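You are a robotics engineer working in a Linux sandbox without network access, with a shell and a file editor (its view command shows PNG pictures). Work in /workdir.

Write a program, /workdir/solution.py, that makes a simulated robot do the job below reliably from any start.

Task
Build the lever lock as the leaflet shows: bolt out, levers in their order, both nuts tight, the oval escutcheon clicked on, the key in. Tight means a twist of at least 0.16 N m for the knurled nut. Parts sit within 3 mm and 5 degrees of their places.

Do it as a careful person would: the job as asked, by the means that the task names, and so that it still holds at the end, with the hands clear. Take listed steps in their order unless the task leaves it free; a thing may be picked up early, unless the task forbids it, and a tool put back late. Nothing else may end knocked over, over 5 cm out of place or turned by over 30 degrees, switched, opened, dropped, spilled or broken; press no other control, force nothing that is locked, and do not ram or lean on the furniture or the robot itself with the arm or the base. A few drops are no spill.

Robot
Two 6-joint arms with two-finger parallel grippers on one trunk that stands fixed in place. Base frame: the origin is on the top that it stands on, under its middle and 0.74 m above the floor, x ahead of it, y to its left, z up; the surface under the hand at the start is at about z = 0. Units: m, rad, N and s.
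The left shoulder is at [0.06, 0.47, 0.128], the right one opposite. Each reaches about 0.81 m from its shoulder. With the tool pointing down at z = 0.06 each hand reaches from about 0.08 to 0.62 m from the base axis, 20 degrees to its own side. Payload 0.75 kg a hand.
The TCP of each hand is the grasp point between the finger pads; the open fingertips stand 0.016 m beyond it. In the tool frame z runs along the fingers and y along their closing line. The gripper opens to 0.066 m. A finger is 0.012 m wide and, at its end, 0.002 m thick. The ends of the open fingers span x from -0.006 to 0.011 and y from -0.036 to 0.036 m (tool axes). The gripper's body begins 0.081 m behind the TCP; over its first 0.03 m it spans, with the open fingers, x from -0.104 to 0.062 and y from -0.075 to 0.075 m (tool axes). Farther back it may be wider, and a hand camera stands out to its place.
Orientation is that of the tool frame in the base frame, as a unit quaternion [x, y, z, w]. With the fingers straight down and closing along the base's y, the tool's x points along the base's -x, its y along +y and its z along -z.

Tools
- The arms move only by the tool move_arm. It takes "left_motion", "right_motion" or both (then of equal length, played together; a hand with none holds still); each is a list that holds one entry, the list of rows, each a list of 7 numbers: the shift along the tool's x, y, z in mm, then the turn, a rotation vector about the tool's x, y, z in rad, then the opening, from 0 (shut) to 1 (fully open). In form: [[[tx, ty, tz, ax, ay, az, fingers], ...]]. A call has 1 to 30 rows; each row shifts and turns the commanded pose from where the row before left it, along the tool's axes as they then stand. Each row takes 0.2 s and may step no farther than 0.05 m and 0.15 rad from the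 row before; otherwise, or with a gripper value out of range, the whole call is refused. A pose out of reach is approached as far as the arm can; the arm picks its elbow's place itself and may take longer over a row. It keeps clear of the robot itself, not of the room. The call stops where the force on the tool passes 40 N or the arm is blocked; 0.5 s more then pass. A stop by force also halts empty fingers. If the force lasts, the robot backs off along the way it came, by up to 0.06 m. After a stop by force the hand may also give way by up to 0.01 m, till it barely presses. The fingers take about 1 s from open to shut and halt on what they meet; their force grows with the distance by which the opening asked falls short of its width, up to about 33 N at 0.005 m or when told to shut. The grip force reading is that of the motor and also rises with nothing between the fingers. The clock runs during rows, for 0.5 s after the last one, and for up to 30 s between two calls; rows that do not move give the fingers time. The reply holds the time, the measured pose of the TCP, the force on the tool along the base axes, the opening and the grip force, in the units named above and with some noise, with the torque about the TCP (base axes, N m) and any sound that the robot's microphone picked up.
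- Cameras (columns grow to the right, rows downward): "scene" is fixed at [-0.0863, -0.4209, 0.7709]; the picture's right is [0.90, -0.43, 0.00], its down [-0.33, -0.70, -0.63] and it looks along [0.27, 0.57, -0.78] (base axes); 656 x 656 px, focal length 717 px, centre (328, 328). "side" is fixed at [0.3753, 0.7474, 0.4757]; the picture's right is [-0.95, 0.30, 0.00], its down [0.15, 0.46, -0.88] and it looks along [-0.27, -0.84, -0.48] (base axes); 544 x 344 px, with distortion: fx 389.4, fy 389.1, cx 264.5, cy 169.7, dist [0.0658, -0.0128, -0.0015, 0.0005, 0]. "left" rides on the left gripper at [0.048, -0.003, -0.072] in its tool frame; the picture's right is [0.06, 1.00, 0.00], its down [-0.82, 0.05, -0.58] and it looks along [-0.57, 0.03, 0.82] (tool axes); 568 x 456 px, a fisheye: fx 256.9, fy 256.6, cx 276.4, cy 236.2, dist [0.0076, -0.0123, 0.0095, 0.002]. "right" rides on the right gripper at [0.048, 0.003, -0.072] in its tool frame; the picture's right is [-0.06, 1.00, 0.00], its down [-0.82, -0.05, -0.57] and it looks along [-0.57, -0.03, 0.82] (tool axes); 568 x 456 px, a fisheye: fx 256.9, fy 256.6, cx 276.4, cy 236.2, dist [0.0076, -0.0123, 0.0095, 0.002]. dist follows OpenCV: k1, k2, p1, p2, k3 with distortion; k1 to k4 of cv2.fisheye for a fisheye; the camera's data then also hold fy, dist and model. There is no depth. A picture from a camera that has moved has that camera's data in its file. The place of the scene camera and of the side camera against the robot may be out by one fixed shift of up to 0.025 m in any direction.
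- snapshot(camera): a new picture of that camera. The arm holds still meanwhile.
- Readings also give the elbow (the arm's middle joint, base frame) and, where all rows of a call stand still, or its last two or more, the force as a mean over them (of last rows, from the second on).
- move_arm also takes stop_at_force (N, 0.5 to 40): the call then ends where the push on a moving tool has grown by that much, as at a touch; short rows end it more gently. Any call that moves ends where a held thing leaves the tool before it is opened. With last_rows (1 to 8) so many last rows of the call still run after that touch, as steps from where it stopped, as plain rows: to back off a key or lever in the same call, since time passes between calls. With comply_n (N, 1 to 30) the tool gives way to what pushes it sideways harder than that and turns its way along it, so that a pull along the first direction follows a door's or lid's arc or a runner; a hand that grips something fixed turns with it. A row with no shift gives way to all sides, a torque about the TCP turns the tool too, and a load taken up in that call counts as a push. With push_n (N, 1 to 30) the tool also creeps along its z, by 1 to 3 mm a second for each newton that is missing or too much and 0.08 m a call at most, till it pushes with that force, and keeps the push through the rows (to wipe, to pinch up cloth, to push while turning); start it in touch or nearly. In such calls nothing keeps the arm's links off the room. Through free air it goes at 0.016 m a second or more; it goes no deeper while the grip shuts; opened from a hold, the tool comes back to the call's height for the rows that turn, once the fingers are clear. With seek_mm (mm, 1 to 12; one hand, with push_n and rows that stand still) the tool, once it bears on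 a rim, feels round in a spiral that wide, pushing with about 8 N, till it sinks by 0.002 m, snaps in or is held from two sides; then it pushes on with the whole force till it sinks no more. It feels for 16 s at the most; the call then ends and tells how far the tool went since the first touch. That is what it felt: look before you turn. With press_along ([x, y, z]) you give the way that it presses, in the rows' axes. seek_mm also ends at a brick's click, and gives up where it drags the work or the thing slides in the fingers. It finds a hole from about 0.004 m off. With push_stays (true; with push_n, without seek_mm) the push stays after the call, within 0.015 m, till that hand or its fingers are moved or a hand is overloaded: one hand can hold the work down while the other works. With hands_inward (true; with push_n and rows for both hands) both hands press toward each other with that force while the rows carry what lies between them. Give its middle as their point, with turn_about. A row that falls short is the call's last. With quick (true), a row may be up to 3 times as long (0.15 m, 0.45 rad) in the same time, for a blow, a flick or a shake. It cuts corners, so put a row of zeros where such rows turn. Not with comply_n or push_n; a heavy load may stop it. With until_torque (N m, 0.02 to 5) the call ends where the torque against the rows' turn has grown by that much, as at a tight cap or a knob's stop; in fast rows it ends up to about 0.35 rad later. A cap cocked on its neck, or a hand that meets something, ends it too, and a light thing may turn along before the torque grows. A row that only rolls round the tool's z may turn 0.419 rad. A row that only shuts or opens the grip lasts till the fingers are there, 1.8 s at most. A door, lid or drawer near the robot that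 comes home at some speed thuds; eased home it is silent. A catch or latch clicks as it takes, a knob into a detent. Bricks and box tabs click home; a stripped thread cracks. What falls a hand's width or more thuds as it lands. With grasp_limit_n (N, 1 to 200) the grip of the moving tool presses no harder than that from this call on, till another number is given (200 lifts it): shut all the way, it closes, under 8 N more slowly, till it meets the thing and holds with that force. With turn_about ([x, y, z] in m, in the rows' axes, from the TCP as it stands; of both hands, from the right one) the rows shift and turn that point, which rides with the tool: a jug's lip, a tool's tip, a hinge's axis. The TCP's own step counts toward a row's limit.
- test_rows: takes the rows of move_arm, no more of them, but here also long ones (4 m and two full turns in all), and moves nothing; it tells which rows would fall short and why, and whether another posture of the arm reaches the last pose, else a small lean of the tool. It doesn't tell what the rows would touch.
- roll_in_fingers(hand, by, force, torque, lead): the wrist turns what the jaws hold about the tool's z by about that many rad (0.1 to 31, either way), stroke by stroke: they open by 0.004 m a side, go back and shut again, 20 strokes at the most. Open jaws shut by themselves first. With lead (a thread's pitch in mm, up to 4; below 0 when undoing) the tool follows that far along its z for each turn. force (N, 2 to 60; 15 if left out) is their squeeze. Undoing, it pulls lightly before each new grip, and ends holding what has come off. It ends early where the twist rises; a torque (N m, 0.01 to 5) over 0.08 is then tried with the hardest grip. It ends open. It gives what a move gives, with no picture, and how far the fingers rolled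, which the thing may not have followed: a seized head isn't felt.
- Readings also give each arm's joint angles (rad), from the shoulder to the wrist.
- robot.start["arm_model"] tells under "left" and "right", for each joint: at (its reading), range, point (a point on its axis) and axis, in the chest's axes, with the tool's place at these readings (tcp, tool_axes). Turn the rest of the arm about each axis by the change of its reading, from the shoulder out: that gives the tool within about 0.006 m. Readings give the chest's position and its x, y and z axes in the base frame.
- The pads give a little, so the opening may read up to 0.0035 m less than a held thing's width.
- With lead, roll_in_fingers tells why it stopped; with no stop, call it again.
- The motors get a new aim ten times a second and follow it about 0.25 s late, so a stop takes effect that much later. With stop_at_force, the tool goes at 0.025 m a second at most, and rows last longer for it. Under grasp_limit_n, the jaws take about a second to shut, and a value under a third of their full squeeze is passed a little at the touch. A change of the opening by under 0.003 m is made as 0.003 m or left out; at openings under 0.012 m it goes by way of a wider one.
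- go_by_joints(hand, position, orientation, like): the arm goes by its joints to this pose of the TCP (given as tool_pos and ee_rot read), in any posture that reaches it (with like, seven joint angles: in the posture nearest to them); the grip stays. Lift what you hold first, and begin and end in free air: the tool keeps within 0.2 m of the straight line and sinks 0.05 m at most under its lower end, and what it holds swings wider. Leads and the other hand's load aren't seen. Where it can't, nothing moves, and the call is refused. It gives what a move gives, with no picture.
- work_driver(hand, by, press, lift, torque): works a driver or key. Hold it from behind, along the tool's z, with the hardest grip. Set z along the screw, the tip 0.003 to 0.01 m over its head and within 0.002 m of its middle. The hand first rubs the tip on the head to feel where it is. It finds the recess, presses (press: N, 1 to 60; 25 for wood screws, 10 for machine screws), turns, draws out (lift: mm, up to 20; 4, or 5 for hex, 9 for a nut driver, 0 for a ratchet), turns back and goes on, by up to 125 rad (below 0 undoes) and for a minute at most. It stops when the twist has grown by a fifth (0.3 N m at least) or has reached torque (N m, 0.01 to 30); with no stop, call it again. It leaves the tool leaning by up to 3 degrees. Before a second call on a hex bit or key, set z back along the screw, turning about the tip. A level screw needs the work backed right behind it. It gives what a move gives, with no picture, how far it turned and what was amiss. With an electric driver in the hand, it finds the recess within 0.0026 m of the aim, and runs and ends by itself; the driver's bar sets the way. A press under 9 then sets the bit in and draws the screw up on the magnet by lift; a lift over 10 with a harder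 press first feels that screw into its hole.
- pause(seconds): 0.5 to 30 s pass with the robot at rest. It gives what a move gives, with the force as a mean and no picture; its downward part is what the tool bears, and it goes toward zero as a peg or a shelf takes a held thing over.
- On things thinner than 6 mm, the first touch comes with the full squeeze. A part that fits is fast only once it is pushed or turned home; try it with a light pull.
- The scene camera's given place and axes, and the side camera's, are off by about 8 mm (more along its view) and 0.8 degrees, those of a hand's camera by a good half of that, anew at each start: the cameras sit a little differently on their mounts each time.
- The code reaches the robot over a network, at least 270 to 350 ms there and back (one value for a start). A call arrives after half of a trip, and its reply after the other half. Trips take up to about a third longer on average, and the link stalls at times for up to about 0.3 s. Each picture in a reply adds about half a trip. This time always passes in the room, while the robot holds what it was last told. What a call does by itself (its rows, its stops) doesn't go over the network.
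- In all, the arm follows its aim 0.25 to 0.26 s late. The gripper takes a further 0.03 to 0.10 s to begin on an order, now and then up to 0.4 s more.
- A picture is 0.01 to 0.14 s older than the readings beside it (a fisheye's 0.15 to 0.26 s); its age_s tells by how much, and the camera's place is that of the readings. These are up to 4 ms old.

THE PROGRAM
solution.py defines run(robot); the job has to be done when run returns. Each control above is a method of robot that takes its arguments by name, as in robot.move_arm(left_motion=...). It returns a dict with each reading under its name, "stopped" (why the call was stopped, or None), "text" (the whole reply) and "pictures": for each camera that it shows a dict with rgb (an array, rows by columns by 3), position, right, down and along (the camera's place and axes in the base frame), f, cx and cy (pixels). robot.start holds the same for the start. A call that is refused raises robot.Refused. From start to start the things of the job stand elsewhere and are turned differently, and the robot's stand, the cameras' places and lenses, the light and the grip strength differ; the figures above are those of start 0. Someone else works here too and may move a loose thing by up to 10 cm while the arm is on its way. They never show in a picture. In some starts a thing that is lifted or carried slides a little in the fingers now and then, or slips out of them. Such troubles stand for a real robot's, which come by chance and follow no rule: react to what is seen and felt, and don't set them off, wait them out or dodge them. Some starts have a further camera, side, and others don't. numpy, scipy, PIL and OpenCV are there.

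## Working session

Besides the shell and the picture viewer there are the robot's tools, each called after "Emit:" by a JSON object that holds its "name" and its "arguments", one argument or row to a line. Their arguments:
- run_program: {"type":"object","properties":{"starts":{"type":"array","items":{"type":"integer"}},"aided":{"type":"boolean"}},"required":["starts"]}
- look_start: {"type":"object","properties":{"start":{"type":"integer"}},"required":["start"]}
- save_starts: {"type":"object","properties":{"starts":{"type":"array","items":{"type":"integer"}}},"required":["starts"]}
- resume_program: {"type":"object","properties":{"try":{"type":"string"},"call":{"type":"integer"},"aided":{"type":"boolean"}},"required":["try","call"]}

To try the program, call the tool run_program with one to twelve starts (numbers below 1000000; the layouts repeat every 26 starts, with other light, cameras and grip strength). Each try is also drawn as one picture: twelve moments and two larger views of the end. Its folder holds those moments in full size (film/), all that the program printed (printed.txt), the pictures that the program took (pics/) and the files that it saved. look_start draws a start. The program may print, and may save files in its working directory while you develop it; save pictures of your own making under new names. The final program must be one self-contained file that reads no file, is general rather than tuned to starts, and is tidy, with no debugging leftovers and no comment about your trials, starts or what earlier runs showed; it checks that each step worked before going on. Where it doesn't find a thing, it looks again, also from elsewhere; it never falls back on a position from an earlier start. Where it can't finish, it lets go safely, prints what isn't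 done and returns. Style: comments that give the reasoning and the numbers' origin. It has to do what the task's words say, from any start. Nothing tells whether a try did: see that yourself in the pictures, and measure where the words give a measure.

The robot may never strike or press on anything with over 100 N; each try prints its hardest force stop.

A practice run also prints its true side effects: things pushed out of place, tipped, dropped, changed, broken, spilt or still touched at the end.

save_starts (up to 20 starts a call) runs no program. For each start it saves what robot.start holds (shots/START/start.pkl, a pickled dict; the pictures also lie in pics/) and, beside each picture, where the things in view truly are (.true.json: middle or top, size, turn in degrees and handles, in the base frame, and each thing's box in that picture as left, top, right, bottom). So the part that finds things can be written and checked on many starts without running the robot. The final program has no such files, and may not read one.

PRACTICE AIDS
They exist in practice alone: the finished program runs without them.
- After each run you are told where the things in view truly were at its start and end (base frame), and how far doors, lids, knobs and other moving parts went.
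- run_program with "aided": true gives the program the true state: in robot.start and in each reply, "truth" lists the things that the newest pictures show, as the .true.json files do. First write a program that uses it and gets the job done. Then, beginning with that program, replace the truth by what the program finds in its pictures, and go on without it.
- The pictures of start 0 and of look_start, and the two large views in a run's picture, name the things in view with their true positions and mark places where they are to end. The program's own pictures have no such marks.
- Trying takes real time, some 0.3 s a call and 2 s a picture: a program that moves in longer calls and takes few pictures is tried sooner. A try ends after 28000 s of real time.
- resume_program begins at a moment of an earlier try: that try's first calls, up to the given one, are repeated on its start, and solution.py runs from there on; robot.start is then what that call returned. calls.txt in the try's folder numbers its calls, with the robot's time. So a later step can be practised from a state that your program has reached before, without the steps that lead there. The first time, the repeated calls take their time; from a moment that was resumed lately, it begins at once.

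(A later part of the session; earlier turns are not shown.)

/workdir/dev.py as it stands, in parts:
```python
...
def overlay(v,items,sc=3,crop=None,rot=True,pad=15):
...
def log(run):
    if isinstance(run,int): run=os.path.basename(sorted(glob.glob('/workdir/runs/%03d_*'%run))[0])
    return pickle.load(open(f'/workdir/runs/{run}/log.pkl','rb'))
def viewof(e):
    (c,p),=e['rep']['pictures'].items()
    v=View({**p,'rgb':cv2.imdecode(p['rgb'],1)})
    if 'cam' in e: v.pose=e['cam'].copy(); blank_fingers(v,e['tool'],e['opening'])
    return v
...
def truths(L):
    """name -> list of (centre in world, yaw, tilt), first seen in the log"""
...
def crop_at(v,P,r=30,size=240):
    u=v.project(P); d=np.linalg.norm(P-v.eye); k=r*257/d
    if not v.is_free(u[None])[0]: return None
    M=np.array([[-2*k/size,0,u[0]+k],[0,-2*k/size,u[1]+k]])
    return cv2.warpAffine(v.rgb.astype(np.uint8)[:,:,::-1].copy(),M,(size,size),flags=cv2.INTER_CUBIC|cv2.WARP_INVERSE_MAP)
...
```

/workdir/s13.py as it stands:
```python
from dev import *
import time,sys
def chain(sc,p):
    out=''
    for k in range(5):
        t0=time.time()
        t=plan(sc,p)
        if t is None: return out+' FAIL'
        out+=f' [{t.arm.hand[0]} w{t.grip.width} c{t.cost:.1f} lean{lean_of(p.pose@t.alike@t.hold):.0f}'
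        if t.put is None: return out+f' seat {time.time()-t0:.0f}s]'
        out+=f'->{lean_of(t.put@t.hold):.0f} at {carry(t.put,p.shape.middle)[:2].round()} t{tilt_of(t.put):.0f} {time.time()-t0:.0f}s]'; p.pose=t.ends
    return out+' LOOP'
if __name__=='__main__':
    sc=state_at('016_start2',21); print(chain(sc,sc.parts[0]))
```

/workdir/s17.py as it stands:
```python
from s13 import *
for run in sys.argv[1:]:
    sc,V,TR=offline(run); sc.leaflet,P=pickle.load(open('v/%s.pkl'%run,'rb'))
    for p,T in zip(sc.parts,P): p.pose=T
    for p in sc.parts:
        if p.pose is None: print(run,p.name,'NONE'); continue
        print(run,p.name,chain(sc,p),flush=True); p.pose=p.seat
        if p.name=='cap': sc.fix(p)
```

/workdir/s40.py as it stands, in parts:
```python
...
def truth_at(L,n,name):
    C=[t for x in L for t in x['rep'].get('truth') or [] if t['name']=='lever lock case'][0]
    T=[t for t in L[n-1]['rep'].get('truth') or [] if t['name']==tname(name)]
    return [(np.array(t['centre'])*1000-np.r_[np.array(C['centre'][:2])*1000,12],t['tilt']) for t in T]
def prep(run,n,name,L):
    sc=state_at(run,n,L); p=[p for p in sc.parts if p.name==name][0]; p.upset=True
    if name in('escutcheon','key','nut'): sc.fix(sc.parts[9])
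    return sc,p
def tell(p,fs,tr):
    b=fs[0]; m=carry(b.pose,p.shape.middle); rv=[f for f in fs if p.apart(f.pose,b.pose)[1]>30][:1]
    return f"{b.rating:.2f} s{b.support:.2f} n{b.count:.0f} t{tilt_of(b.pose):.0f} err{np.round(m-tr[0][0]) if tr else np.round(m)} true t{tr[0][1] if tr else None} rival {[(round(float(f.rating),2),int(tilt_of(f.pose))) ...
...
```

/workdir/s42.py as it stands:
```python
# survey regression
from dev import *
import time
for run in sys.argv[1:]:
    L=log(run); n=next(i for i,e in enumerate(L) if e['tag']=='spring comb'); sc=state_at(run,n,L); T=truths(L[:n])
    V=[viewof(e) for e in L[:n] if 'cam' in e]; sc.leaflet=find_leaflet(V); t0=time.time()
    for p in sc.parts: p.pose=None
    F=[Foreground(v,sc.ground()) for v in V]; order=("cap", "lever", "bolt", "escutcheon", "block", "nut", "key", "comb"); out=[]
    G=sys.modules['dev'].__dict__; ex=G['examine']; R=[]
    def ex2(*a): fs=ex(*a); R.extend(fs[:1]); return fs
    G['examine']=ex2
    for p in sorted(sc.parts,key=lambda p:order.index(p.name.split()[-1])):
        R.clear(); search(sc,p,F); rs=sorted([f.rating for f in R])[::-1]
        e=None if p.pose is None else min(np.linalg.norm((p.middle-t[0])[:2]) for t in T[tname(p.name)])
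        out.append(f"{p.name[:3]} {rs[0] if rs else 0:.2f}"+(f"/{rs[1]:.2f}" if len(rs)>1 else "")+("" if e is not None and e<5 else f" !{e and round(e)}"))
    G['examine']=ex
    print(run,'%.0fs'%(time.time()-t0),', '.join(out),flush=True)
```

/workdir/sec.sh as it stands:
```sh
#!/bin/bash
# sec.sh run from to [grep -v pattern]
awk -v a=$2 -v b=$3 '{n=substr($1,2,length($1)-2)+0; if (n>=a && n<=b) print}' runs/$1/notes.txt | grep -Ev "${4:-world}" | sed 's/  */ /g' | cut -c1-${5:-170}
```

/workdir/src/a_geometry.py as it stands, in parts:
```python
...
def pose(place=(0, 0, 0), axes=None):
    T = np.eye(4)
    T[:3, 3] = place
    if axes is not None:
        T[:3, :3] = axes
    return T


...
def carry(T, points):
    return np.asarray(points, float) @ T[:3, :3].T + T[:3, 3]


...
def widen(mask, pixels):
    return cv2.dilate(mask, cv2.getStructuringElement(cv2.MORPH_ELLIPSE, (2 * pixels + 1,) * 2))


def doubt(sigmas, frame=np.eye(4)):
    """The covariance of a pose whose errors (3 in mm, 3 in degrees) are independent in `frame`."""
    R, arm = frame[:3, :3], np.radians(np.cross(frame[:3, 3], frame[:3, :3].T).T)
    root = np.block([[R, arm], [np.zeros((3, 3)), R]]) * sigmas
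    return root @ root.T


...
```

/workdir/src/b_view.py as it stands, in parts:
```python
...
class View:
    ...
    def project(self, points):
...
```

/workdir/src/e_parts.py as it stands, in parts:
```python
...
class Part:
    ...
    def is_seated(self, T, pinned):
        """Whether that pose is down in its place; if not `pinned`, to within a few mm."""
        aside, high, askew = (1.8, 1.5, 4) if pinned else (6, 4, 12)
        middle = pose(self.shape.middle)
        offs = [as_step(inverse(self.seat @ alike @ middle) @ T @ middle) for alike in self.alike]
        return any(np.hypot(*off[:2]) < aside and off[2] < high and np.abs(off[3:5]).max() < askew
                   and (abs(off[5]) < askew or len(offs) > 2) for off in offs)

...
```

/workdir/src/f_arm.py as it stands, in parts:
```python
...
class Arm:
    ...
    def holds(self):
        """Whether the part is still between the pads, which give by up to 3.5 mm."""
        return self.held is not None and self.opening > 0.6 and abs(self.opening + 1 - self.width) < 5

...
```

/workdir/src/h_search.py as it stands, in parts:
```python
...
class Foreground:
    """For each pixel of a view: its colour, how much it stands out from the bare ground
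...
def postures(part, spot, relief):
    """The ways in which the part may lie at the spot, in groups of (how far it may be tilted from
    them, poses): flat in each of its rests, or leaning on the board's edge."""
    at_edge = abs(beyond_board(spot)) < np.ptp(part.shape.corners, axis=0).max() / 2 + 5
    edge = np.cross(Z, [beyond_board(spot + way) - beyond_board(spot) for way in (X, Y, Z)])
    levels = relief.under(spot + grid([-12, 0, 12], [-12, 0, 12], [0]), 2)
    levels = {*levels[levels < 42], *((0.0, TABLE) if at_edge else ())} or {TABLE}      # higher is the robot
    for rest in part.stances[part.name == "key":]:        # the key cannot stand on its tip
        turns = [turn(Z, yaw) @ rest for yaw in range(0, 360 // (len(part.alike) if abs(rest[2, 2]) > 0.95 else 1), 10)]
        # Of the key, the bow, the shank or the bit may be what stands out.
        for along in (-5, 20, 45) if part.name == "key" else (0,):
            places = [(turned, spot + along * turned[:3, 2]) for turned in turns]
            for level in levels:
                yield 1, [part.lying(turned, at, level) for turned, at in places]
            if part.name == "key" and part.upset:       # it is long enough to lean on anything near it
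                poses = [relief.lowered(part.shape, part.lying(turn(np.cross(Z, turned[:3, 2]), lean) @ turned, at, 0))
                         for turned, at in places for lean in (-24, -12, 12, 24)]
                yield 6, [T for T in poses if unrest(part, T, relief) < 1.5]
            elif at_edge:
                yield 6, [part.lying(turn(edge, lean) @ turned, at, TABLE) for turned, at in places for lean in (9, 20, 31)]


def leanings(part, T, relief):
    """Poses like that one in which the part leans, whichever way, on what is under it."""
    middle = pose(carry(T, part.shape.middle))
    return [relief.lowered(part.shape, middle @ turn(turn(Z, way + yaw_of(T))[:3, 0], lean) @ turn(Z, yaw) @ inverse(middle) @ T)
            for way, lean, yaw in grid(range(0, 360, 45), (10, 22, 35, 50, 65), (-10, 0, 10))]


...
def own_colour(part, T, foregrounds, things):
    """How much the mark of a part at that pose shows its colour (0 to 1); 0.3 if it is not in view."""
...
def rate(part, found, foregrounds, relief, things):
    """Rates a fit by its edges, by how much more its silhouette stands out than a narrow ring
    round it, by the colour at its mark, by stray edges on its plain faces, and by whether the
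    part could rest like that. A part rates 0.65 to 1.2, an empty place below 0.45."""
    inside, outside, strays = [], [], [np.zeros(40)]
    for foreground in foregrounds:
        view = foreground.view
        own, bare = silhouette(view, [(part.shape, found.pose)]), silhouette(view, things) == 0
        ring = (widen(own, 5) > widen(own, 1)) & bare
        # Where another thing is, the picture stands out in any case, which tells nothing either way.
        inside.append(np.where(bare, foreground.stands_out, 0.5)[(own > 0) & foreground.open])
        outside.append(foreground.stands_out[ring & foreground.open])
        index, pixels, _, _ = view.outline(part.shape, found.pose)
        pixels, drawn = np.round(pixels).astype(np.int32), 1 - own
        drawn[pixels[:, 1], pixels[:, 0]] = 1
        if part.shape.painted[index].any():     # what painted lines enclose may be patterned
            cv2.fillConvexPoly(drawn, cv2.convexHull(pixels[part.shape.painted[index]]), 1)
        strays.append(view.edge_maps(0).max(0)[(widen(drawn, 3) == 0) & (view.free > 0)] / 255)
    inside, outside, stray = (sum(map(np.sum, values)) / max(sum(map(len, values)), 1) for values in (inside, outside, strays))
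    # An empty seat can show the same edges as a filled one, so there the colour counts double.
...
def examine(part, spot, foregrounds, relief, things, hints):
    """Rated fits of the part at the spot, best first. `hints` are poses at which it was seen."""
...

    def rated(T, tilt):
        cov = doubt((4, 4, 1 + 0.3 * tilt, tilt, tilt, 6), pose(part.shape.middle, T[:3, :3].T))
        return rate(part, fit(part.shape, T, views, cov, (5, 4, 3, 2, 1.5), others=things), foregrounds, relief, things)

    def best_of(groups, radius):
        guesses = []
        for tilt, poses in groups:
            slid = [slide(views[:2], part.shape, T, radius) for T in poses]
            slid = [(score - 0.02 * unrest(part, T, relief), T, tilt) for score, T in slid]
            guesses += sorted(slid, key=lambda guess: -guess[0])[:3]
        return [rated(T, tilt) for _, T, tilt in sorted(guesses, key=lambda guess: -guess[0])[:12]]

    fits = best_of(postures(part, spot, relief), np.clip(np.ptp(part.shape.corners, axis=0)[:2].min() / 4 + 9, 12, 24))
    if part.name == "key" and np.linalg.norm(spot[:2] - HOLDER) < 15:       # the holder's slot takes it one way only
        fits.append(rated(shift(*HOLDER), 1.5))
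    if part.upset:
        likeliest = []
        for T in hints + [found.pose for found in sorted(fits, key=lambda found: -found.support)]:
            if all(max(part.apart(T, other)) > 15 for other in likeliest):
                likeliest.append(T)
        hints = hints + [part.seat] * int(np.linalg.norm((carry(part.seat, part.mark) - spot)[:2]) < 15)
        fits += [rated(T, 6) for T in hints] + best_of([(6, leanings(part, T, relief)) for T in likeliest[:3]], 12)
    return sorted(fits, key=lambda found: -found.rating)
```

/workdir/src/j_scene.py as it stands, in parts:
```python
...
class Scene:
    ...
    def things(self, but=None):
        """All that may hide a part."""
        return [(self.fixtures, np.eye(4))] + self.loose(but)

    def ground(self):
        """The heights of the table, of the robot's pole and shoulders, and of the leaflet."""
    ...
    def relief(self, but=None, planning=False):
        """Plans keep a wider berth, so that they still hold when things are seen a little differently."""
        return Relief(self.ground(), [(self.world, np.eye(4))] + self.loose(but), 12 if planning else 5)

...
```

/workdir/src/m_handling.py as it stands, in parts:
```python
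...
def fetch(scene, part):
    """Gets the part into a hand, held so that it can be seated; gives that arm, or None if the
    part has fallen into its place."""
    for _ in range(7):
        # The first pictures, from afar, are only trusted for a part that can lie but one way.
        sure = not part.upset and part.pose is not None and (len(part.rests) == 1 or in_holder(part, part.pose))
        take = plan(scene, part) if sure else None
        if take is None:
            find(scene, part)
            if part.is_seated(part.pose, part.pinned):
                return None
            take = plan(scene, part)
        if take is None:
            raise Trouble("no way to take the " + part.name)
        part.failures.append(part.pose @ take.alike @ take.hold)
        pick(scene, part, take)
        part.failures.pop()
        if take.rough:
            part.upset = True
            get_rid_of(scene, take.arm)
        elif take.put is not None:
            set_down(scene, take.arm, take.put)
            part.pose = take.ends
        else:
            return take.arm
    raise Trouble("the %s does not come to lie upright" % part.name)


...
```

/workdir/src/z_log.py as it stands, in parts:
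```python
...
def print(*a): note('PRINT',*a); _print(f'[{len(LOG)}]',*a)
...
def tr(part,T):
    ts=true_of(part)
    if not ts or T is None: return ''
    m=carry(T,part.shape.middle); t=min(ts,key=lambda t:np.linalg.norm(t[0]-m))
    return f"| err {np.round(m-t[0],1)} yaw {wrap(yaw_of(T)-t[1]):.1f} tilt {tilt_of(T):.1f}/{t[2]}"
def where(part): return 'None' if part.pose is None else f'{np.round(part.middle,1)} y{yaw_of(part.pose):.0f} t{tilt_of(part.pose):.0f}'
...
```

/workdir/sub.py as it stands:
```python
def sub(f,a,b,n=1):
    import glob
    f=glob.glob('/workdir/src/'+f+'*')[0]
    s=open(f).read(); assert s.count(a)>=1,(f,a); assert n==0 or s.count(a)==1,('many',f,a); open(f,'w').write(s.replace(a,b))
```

```bash
cd /workdir; for r in 023_start108 022_start82 023_start67; do grep -E "examine ward|search ward" runs/$r/notes.txt | sed 's/  */ /g' | cut -c1-150 | head -7; echo; done; cat > t2.py <<'E'
from s40 import *
ims=[]
for run in ('023_start108','022_start82','023_start67'):
    L=log(run); n=next(i for i,e in enumerate(L) if e['tag']=='spring comb'); T=truths(L[:n]); m=T['ward block'][0][0]; print(T['ward block'])
    V=[viewof(e) for e in L[:n] if 'cam' in e]
    c=[crop_at(v,m,55,300) for v in sorted(V,key=lambda v:np.linalg.norm(v.eye-m))]; c=[x for x in c if x is not None][:4]
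    ims.append(np.hstack(c+[c[0]*0]*(4-len(c))))
cv2.imwrite('v/a.png',np.vstack(ims))
E
python3 t2.py
```

```text
[18] examine ward block at [ 162. -266. -6.] 8 [(0.32, 0), (0.31, 0), (0.24, 90), (0.24, 89)] | err [ 331.7 -459.3 -8.5] yaw -26.8 tilt 0.2/18
[18] examine ward block at [ 14. -334. -6.] 8 [(0.28, 0), (0.28, 89), (0.27, 90), (0.26, 90)] | err [ 154.2 -528. -6.3] yaw 143.2 tilt 0.3/18
[18] examine ward block at [-170. 190. -6.] 8 [(0.49, 0), (0.45, 89), (0.45, 0), (0.44, 90)] | err [-4.2 1.7 -7.3] yaw 4.6 tilt 0.2/18
[18] examine ward block at [250. 342. -6.] 8 [(0.26, 0), (0.22, 89), (0.21, 90), (0.2, 89)] | err [404.1 135.1 -7.4] yaw 14.9 tilt 0.1/18
[18] examine ward block at [ 190. -128. -6.] 8 [(0.19, 89), (0.19, 89), (0.18, 90), (0.17, 89)] | err [ 341.4 -307.1 11.1] yaw -131.5 tilt 89.8/18
[18] examine ward block at [266. 366. -6.] 8 [(0.15, 90), (0.13, 0), (0.11, 0), (0.11, 90)] | err [418.4 154.9 -4.2] yaw -166.3 tilt 90.0/18
[18] examine ward block at [ 150. -102. -6.] 8 [(0.44, 89), (0.44, 90), (0.44, 90), (0.44, 89)] | err [ 294.2 -302.8 25.5] yaw 49.1 tilt 89.9/18

[18] examine ward block at [ 162. -268. -6.] 8 [(0.32, 90), (0.32, 89), (0.3, 0), (0.29, 0)] | err [ 319.2 -475.5 -4. ] yaw 72.7 tilt 90.2/18
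[18] examine ward block at [ 14. -334. -6.] 8 [(0.34, 0), (0.33, 0), (0.26, 89), (0.25, 90)] | err [ 168.8 -544.6 -7.9] yaw 52.1 tilt 0.1/18
[18] examine ward block at [-170. 190. -6.] 8 [(0.47, 0), (0.42, 90), (0.41, 90), (0.41, 0)] | err [-4.2 1.7 -7.2] yaw 4.5 tilt 0.2/18
[18] examine ward block at [272. 378. -6.] 8 [(0.19, 0), (0.19, 0), (0.18, 90), (0.18, 90)] | err [427.3 172.8 -7. ] yaw -161.0 tilt 0.0/18
[18] examine ward block at [ 190. -128. -6.] 8 [(0.2, 90), (0.18, 90), (0.18, 89), (0.16, 89)] | err [ 340.8 -308.4 8.9] yaw -132.9 tilt 90.0/18
[18] examine ward block at [ 152. -102. -6.] 8 [(0.45, 90), (0.45, 89), (0.43, 89), (0.43, 90)] | err [ 296. -297.2 24.1] yaw -127.5 tilt 90.2/18
[18] examine ward block at [ 162. -268. -6.] 8 [(0.32, 90), (0.32, 89), (0.3, 0), (0.29, 0)] | err [ 319.2 -475.5 -4. ] yaw 72.7 tilt 90.2/18

[19] examine ward block at [ 112. -272. 6.] 8 [(0.32, 0), (0.31, 0), (0.3, 0), (0.3, 89)] | err [ 253.7 -486.2 0.6] yaw 104.1 tilt 0.1/2
[19] examine ward block at [ -20. -314. -6.] 8 [(0.23, 89), (0.23, 89), (0.21, 90), (0.19, 90)] | err [ 101. -510.6 -9. ] yaw 172.2 tilt 90.0/2
[19] examine ward block at [-158. 202. -6.] 8 [(0.66, 0), (0.6, 0), (0.57, 36), (0.53, 89)] | err [-5. 0.6 -0.4] yaw 1.3 tilt 0.4/2
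[19] examine ward block at [-116. 200. 6.] 8 [(0.58, 90), (0.58, 90), (0.52, 26), (0.5, 90)] | err [12.1 13.9 2.8] yaw 95.6 tilt 90.0/2
[19] examine ward block at [114. 104. 6.] 8 [(0.16, 90), (0.15, 0), (0.12, 90), (0.12, 90)] | err [ 254. -102.4 2.8] yaw -62.8 tilt 90.0/2
[19] examine ward block at [ 216. -256. -6.] 8 [(0.29, 89), (0.28, 90), (0.24, 90), (0.21, 89)] | err [ 347.6 -439.9 2.7] yaw -98.9 tilt 89.6/2
[19] search ward block [-142. 200.6 7.6] y-81 t0

[(array([-155.,  195.,    3.]), -54.0, 18)]
[(array([-155.,  195.,    3.]), -54.0, 18)]
[(array([-137.,  200.,    8.]), -82.0, 2)]
```

View /workdir/v/a.png

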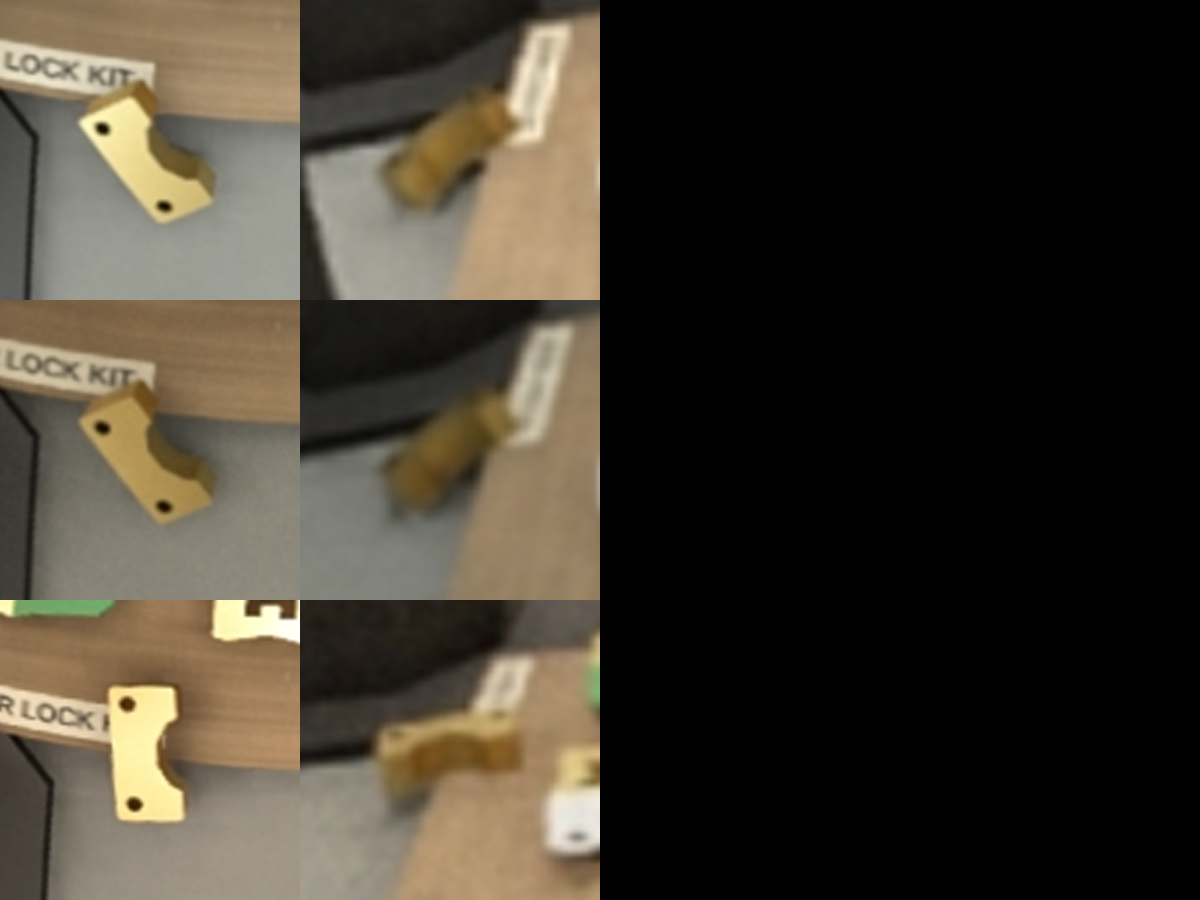

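```bash
cd /workdir; python3 - <<'E'
from sub import sub
sub('h_', "np.ptp(part.shape.corners, axis=0).max() / 2 + 5", "np.ptp(part.shape.corners, axis=0).max() / 2 + 15")
E
python3 s42.py 023_start108 023_start67 > o0.txt 2>&1 & python3 s42.py 022_start82 > o1.txt 2>&1;  timeout 500 python3 s17.py 014_start13 013_start4 2>&1 | cut -c1-150; wait; cat o0.txt o1.txt
```

```text
014_start13 spring comb  [l w44 c9.2 lean0 seat 0s]
014_start13 ward block  [l w22 c4.5 lean27->40 at [ 90. -20.] t0 1s] [l w48 c7.7 lean0 seat 0s]
014_start13 bolt  [l w26 c9.1 lean0 seat 0s]
014_start13 red lever  [l w33.0 c9.4 lean0 seat 0s]
014_start13 white lever  [l w27.2 c9.3 lean0 seat 0s]
014_start13 blue lever  [l w30.1 c9.8 lean20 seat 0s]
014_start13 black lever  [l w35.0 c9.1 lean0 seat 0s]
014_start13 green lever  [l w22 c18.4 lean0 seat 0s]
014_start13 purple lever  [l w31.6 c9.1 lean0 seat 0s]
014_start13 cap  [l w40 c7.2 lean0 seat 0s]
014_start13 nut  [r w23.4 c0.5 lean0->0 at [  -5. -105.] t0 8s] [l w23.4 c7.9 lean0 seat 0s]
014_start13 nut  [r w23.4 c0.5 lean0->0 at [  -5. -105.] t0 15s] [l w23.4 c7.9 lean0 seat 0s]
014_start13 escutcheon  [l w33 c8.7 lean0 seat 0s]
014_start13 key  [l w28 c12.4 lean30 seat 0s]
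013_start4 spring comb  [l w44 c8.7 lean0 seat 0s]
013_start4 ward block  [l w48 c1.3 lean24->30 at [ 90. -90.] t0 1s] [l w48 c7.2 lean0 seat 0s]
013_start4 bolt  [l w40 c0.5 lean1->30 at [  90. -189.] t0 1s] [l w26 c8.2 lean0 seat 0s]
013_start4 red lever  [l w33.0 c9.3 lean0 seat 0s]
013_start4 white lever  [l w27.2 c9.0 lean0 seat 0s]
013_start4 blue lever  [l w30.1 c9.0 lean0 seat 0s]
013_start4 black lever  [l w35.0 c9.0 lean0 seat 0s]
013_start4 green lever  [l w22 c19.8 lean20 seat 0s]
013_start4 purple lever  [l w31.6 c9.0 lean0 seat 0s]
013_start4 cap  [l w40 c6.9 lean0 seat 0s]
013_start4 nut  [r w23.4 c2.3 lean37->52 at [  -5. -105.] t90 6s] [l w23.4 c1.7 lean37->53 at [  -5. -105.] t0 3s] [l w23.4 c7.4 lean0 seat 0s]
013_start4 nut  [r w23.4 c2.3 lean38->53 at [  -5. -105.] t90 5s] [l w23.4 c1.7 lean37->53 at [  -5. -105.] t0 3s] [l w23.4 c7.4 lean0 seat 0s]
013_start4 escutcheon  [l w33 c8.2 lean0 seat 0s]
013_start4 key  [l w28 c11.9 lean23 seat 0s]
023_start108 64s cap 1.08, red 1.28, whi 1.20, blu 1.23, bla 1.23, gre 1.29, pur 1.25, bol 0.89/0.40, esc 1.32, war 1.18/0.32, nut 1.20, nut 1.22, key 0.93, spr 1.02
023_start67 97s cap 1.10, red 1.30, whi 1.21, blu 1.31, bla 1.26, gre 1.32, pur 1.29, bol 0.82/0.59, esc 1.30, war 0.59/0.46 !5, nut 1.17, nut 0.88/0.53, key 0.92, spr 0.95
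022_start82 43s cap 1.11, red 1.26, whi 1.23, blu 1.27, bla 1.22, gre 1.29, pur 1.26, bol 0.91, esc 1.29, war 1.18/0.34, nut 1.18, nut 1.18, key 0.93, spr 0.98
```

```bash
cd /workdir; ./sec.sh 025_start119 429 520 'world|move|put_away' 190 | head -60
```

```text
[429] examine key at [-95. -60. 3.] 1 [(0.73, 89), (0.61, 90), (0.6, 89), (0.6, 89)] | err [25.5 24.6 -0.5] yaw 168.4 tilt 89.8/90
[429] inspect key True [-66.5 -74.4 2.5] y82 t90
[429] take right 0.9 lean 0 [ 0. -14.05 73.15 -69.28 69.28 69.28] 44 [ 31.96 -315. -9.35 -52.38 -90.73 90.73] 7.3s
[429] -- pick
[434] track key 0.52 n199 d [ 7.19 0.61 -0.25 0.93 -6.47 -0.14] | err [26.3 27. -0.3] yaw 174.3 tilt 89.1/90
[434] rating 0.58
[436] track key 0.51 n198 d [ 2.13 -0.27 -0.29 0.86 -1.69 0.05] | err [26.7 27.9 0.6] yaw 176.2 tilt 89.1/90
[441] grip 0 -> 0.0 25.4
[441] PRINT Trouble: the grip missed the key
[442] grip 4.0 -> 4.6 1.6
[444] -- find
[448] examine key at [-83. -70. 12.] 1 [(1.1, 90), (1.09, 90), (1.03, 91), (0.87, 91)] | err [-0.3 -0.2 -0.4] yaw -84.3 tilt 90.4/90
[448] inspect key True [-92.3 -80.2 2.6] y-169 t90
[448] take left 16.7 lean 38 [ 0. 13.23 80.38 95.85 95.85 -47.27] 38 None 0.1s
[448] -- pick
[451] track key 0.70 n195 d [-1.27 -0.75 0.43 0.16 0.99 0. ] | err [ 0.1 0.2 -0.5] yaw -83.3 tilt 90.5/90
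[451] rating 0.98
[453] track key 0.65 n191 d [ 2.65 -0.38 -0. -0.3 -2.16 0. ] | err [-0.9 0.1 -0.6] yaw -85.5 tilt 90.4/90
[458] grip 0 -> 26.7 33.3
[460] hand key 0.65 n178 SLID d [-1.06 0.04 0.08 -0.02 1.34 0.07] seat [ -75.78 -127.45 13.47 -1.13 -120.5 -123.65] | err [-1.1 0.4 -1.3] yaw -82.8 tilt 88.3/90
[460] -- lead_in
[464] hand key 0.60 n174 SLID d [ 0.11 0.02 -0.24 -0. -1.17 -0.15] seat [-0.3 1.13 44.22 0.85 0.06 -0.12] | err [-0.3 -0.5 -0.8] yaw 1.9 tilt 0.9/0
[469] hand key 0.58 n174 SLID d [-0.27 0. 0.06 0.04 0.56 -0.02] seat [ 0.99 0.29 40.5 -0.33 -0.35 0.03] | err [-0.3 -1.5 -0.5] yaw 2.0 tilt 0.5/0
[473] hand key 0.62 n175 SLID d [ 0.19 -0.02 -0.07 -0.02 -0.27 -0.1 ] seat [-0.36 0.25 40.97 0.2 -0.03 -0.24] | err [-0.4 -0.9 -1. ] yaw 1.8 tilt 0.2/0
[475] hand key 0.63 n166 SLID d [-0.73 -0.14 -0.51 -0.15 1.82 0.92] seat [ 0.29 -0.3 27.71 -1.33 0.82 0.61] | err [-0.1 -1.3 -1.3] yaw 0.6 tilt 1.6/2
[477] hand key 0.61 n160 SLID d [-0.06 -0.05 -0.27 -0.17 0.67 0.47] seat [-0.3 -0.07 20.27 -0.44 0.87 0.43] | err [-0.7 -0.7 -1.7] yaw 0.4 tilt 1.0/2
[478] PRINT Trouble: the left hand was stopped
[479] grip 4.0 -> 4.0 0.1
[479] -- find
[482] examine key at [-9. 10. 99.] 1 [(0.77, 154), (0.75, 155), (0.7, 40), (0.68, 89)] | err [ 7.2 4.9 31.1] yaw 14.9 tilt 154.4/2
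[485] examine key at [-9. 10. 99.] 2 [(0.63, 0), (0.57, 32), (0.55, 70), (0.54, 149)] | err [ 2.7 2. 35.1] yaw 9.5 tilt 0.5/2
[488] examine key at [-9. 10. 99.] 3 [(0.59, 0), (0.56, 145), (0.56, 26), (0.55, 89)] | err [ 2.9 2. 36.7] yaw 12.6 tilt 0.9/2
[488] inspect key True [-9.1 10. 81.7] y-1 t0
[488] take left 11.7 lean 0 [ 0. 3.15 83. -127.28 127.28 -0. ] 44 None 0.8s
[488] -- pick
[490] track key 0.38 n132 d [ -5.18 -19.12 -0.03 -3.55 -0.27 -2.69] | err [ -2.8 -14.4 36.4] yaw 9.9 tilt 3.6/2
[490] rating 0.76
[492] track key 0.39 n131 d [ 4.8 -8.13 -0.15 -0.99 0.27 2.81] | err [ 1.6 -22.2 36.2] yaw 12.8 tilt 1.0/2
[492] rating 0.70
[494] track key 0.46 n136 d [-4.54 6.32 -0.12 1.16 -0.48 -3.26] | err [ -3.2 -16.6 36.1] yaw 9.5 tilt 1.3/2
[494] rating 0.82
[496] track key 0.28 n144 d [ 3.04 -3.87 -1.38 -0.41 -0.08 1.33] | err [ -0.5 -20.4 34.7] yaw 10.8 tilt 0.4/2
[496] PRINT Trouble: the key is not where it was
[497] grip 48.0 -> 48.0 0.0
[497] -- find
[499] examine key at [-15. -9. 99.] 1 [(0.96, 32), (0.64, 2), (0.59, 89), (0.57, 21)] | err [ 9.6 -20.6 28. ] yaw 18.5 tilt 32.9/2
[499] inspect key True [ -2.4 -12.6 73. ] y5 t33
[499] take left 12.4 lean 33 [ 0. 6.97 81.42 100.84 100.84 -41.77] 44 None 0.4s
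[499] -- pick
[502] track key 0.20 n198 d [-1.04 -0.97 0.58 0.77 1.75 1.88] | err [ 9.9 -22.2 28.7] yaw 20.9 tilt 32.0/2
[502] PRINT Trouble: the key is not where it was
[503] grip 48.0 -> 48.0 0.1
[503] -- find
[505] examine key at [ -9. -19. 89.] 1 [(0.64, 81), (0.61, 129), (0.59, 81), (0.57, 130)] | err [-12.7 -24.1 2.6] yaw 44.1 tilt 81.0/2
[508] examine key at [ -9. -19. 89.] 2 [(0.62, 81), (0.61, 32), (0.61, 32), (0.6, 90)] | err [ -3.3 -29. 2. ] yaw 64.6 tilt 81.2/2
[511] examine key at [ -9. -19. 89.] 3 [(0.58, 81), (0.52, 31), (0.48, 89), (0.48, 90)] | err [ 6.4 -24.7 1.2] yaw 163.9 tilt 81.3/2
[511] inspect key True [ -5.6 -16.7 46.2] y150 t81
[511] take left 2.0 lean 0 [ -9.01 0.01 38.32 136.79 0.2 116.83] 18.023431831323705 None 9.4s
[511] -- pick
[513] track key 0.27 n168 d [ 0.92 4.44 4.15 5.61 0.01 -0.66] | err [ 2.7 -23. 1.3] yaw 158.4 tilt 81.0/2
```

```bash
cd /workdir; cat > t2.py <<'E'
from s40 import *
run='025_start119'; L=log(run); ims=[]
for ns in ([482],[482,485],[482,485,488],[429]):
    sc,p=prep(run,ns[0],'key',L); F=[Foreground(viewof(L[n-1]),sc.ground()) for n in ns]
    hint=L[ns[0]-1]['parts'][13]; tr=truth_at(L,ns[0],'key')
    fs=examine(p,carry(hint,p.mark),F,sc.relief(p),sc.things(p),[hint])
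    print(ns,tell(p,fs,tr),[(round(f.rating,2),round(f.support,2),round(own_colour(p,f.pose,F,sc.things(p)),2)) for f in fs if p.is_seated(f.pose,True)])
    v=F[-1].view; m=tr[0][0]; u=v.project(m); k=70*257/np.linalg.norm(m-v.eye); u=np.clip(u,k,(568-k,456-k)); ims.append(cv2.resize(overlay(v,[(p.shape,fs[0].pose)],4,(u[0]-k,u[1]-k,u[0]+k,u[1]+k)),(400,400)))
cv2.imwrite('v/a.png',np.hstack(ims))
E
python3 t2.py
```

```text
[482] 0.38 s0.34 n209 t90 err[-6.  3. -3.] true t2 rival [(0.36, 89)] [(np.float64(0.34), np.float64(0.57), np.float64(0.89))]
[482, 485] 0.32 s0.30 n430 t90 err[-9.  2. -3.] true t2 rival [(0.32, 90)] []
[482, 485, 488] 0.33 s0.31 n632 t102 err[-15.   1.   1.] true t2 rival [(0.27, 79)] []
[429] 0.74 s0.58 n152 t90 err[25. 25. -0.] true t90 rival [(0.66, 94)] []
```

View /workdir/v/a.png

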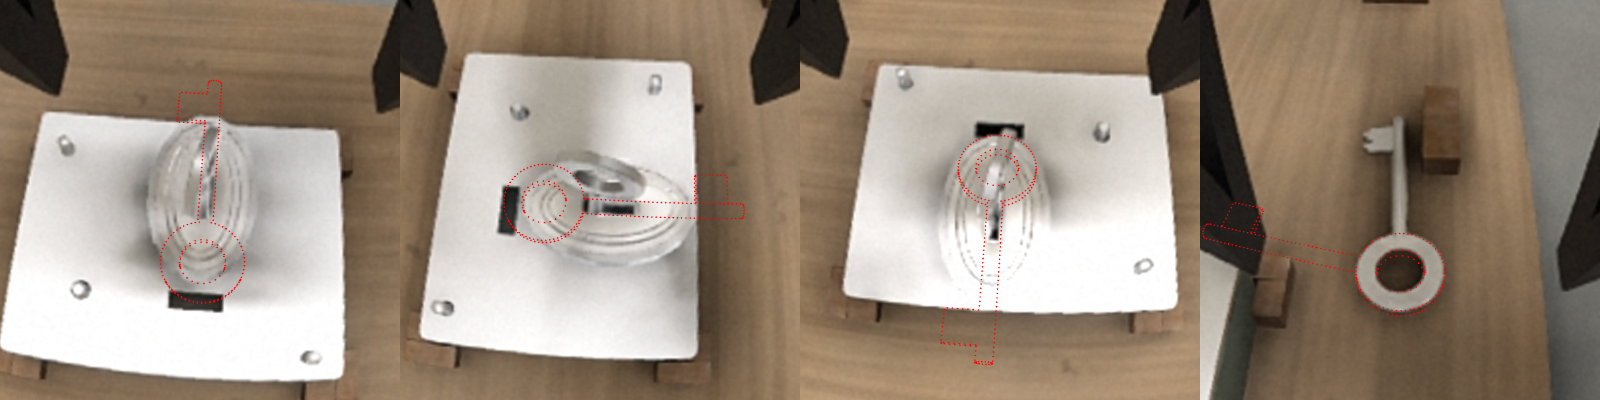

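```bash
cd /workdir; python3 - <<'E'
from sub import sub
sub('h_', '''        ring = (widen(own, 5) > widen(own, 1)) & bare
''', '''        ring = widen(own, 5) > widen(own, 1)
''')
sub('h_', "outside.append(foreground.stands_out[ring & foreground.open])", "outside.append(np.where(bare, foreground.stands_out, 0)[ring & foreground.open])")
sub('h_', '''    def rated(T, tilt):
        cov = doubt((4, 4, 1 + 0.3 * tilt, tilt, tilt, 6), pose(part.shape.middle, T[:3, :3].T))
''', '''    def rated(T, tilt, aside=4):
        cov = doubt((aside, aside, 1 + 0.3 * tilt, tilt, tilt, 1.5 * aside), pose(part.shape.middle, T[:3, :3].T))
''')
sub('h_', '''        hints = hints + [part.seat] * int(np.linalg.norm((carry(part.seat, part.mark) - spot)[:2]) < 15)
        fits += [rated(T, 6) for T in hints] + best_of([(6, leanings(part, T, relief)) for T in likeliest[:3]], 12)
''', '''        fits += [rated(T, 6) for T in hints] + best_of([(6, leanings(part, T, relief)) for T in likeliest[:3]], 12)
        if np.linalg.norm((carry(part.seat, part.mark) - spot)[:2]) < 15:       # it may be in its place, or nearly
            fits += [rated(part.seat, 6), rated(part.seat, 0.5, 0.4)]
''')
sub('m_', '''            if part.is_seated(part.pose, part.pinned):
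                return None
''', '''            if part.is_seated(part.pose, part.pinned):
                part.failures.append(part.pose @ part.grips[0].holds[0])    # in case a closer look disagrees
                return None
''')
E
python3 t2.py & python3 s40.py 025_start110:key:i271 025_start110:key:i276 025_start110:key:i276,278 025_start124:key:i214 025_start124:key:i214,217 025_start124:key:i192,194,197; wait; grep -h "track key" runs/02[23]_*/notes.txt | tail -0; for r in runs/02[23]_*; do tail -12 $r/notes.txt | grep "track key" | tail -1 | cut -c1-32; done | tr '\n' ' '
```

```text
025_start110:key:i271 0.41 s0.57 n143 t112 err[-1.  9.  8.] true t112 rival [(0.39, 78)] 12s
025_start110:key:i276 0.51 s0.39 n81 t1 err[-14.  81.  21.] true t112 rival [(0.48, 150)] 11s
025_start110:key:i276,278 0.43 s0.33 n427 t79 err[-8. 92. 16.] true t112 rival [(0.4, 1)] 14s
[482] 0.81 s0.57 n54 t1 err[1. 1. 0.] true t2 rival [(0.4, 89)] [(np.float64(0.81), np.float64(0.57), np.float64(0.89)), (np.float64(0.77), np.float64(0.52), np.float64(0.89))]
[482, 485] 0.53 s0.40 n173 t0 err[2. 1. 1.] true t2 rival [(0.36, 90)] [(np.float64(0.53), np.float64(0.4), np.float64(0.84))]
[482, 485, 488] 0.54 s0.41 n255 t0 err[2. 1. 1.] true t2 rival [(0.35, 102)] [(np.float64(0.54), np.float64(0.41), np.float64(0.85))]
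[429] 0.75 s0.58 n152 t90 err[25. 25. -0.] true t90 rival [(0.66, 94)] []
025_start124:key:i214 0.42 s0.27 n79 t0 err[-2. 95. 28.] true t112 rival [(0.37, 75)] 5s
025_start124:key:i214,217 0.43 s0.29 n163 t2 err[-3. 94. 28.] true t112 rival [(0.31, 71)] 9s
025_start124:key:i192,194,197 0.27 s0.23 n632 t88 err[-18.  66.  25.] true t112 rival [(0.23, 99)] 11s
[576]   track key 0.59 n117 d [  [604]   track key 0.62 n121 d [  [608]   track key 0.63 n115 d [  [744]   track key 0.62 n112 d [  [941]   track key 0.49 n108 d [  [702]   track key 0.54 n121 d [  [1074]   track key 0.57 n127 d [ [621]   track key 0.65 n114 d [  [909]   track key 0.63 n124 d [  [635]   track key 0.61 n111 d [  [582]   track key 0.59 n112 d [  [534]   track key 0.63 n107 d [  [622]   track key 0.54 n198 d [  [678]   track key 0.65 n122 d [  [553]   track key 0.60 n116 d [  
```

```bash
cd /workdir; cat mk.sh ex/full.py; free -m | head -2; for r in runs/025_* runs/023_*; do tail -1 $r/printed.txt 2>/dev/null | cut -c1-60; done | head -20; sed -n 9,25p src/z_log.py; sed -n 96,103p src/z_log.py; df -h /workdir | tail -1
```

```text
#!/bin/bash
# mk.sh [experiment]: build solution.py
cd /workdir
if [ -z "$1" ]; then cat src/[a-y]_*.py > solution.py; else cat src/[a-y]_*.py src/z_log.py ex/$1.py > solution.py; fi
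python3 -m py_compile solution.py && wc -l solution.py
def work(robot):
    scene = Scene(robot); survey(scene); bad=[]
    for part in scene.parts:
        ok=assemble(scene, part)
        if not ok:
            bad.append(part.name)
            for arm in scene.arms: put_away(scene, arm)
        if part.name=='cap':
            if not ok: break
            scene.fix(part)
    for arm in scene.arms:
        put_away(scene, arm); scene.park(arm)
    print('BAD',bad)
               total        used        free      shared  buff/cache   available
Mem:            3984         368        3204          13         670        3616
calls 594 secs 4255 MB 422
calls 395 secs 2165 MB 326
calls 240 secs 1300 MB 328
calls 1064 secs 4503 MB 516
calls 337 secs 2455 MB 332
calls 577 secs 3780 MB 330
calls 404 secs 2021 MB 321
calls 306 secs 2195 MB 324
calls 431 secs 2276 MB 334
calls 301 secs 1565 MB 317
calls 624 secs 3206 MB 356
calls 912 secs 3945 MB 423
calls 637 secs 3292 MB 328
calls 585 secs 3060 MB 321
calls 536 secs 2729 MB 313
calls 625 secs 3076 MB 332
calls 681 secs 3494 MB 319
calls 556 secs 2995 MB 317
    def __init__(s,r): s.r=r; s.start=r.start; s.Refused=r.Refused; s.n=0; CTX['truth']=r.start.get('truth')
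    def __getattr__(s,k):
        f=getattr(s.r,k)
        def call(**a):
            t=time.time()
            if t-CTX['t0']>CTX.get('budget',6000): raise RuntimeError('budget')
            rep=f(**a); s.n+=1
            e={kk:v for kk,v in rep.items() if kk!='pictures'}
            e['pictures']={c:{**p,'rgb':cv2.imencode('.png',p['rgb'])[1]} for c,p in rep['pictures'].items()}
            LOG.append(dict(kind=k,args=a,rep=e,tag=CTX['tag'],t0=t-CTX['t0'],t1=time.time()-CTX['t0']))
            if k=='snapshot': CTX['truth']=rep.get('truth')
            if rep.get('stopped'): note('STOPPED',k,rep['stopped'])
            if rep.get('heard'): note('HEARD',rep['heard'])
            if k=='roll_in_fingers': note('rolled',rep.get('fingers rolled'),rep.get('strokes'))
            if 'push_n' in a: note('push',a['push_n'],rep['left_tool_pos'],rep['left_mean force'])
            return rep
        return call
def run(robot):
    spy=Spy(robot); t=CTX['t0']=time.time()
    C=[t for t in robot.start.get('truth') or [] if t['name']=='lever lock case']
    if C: CTX['C']=np.r_[np.array(C[0]['centre'][:2])*1000,12]
    try: work(spy)
    except Exception as e: note(traceback.format_exc()); _print('budget' if str(e)=='budget' else traceback.format_exc()[-700:])
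    finally:
        pickle.dump(LOG,open('log.pkl','wb')); open('notes.txt','w').write('\n'.join(NOTES)+'\n'); _print('calls',len(LOG),'secs',int(time.time()-t),'MB',resource.getrusage(0).ru_maxrss//1024)
/dev/vda        252G   12G   70G  15% /
```

```bash
cd /workdir; rm -f v/p0.pkl v/p1.pkl; ./mk.sh full
```

```text
2396 solution.py
```

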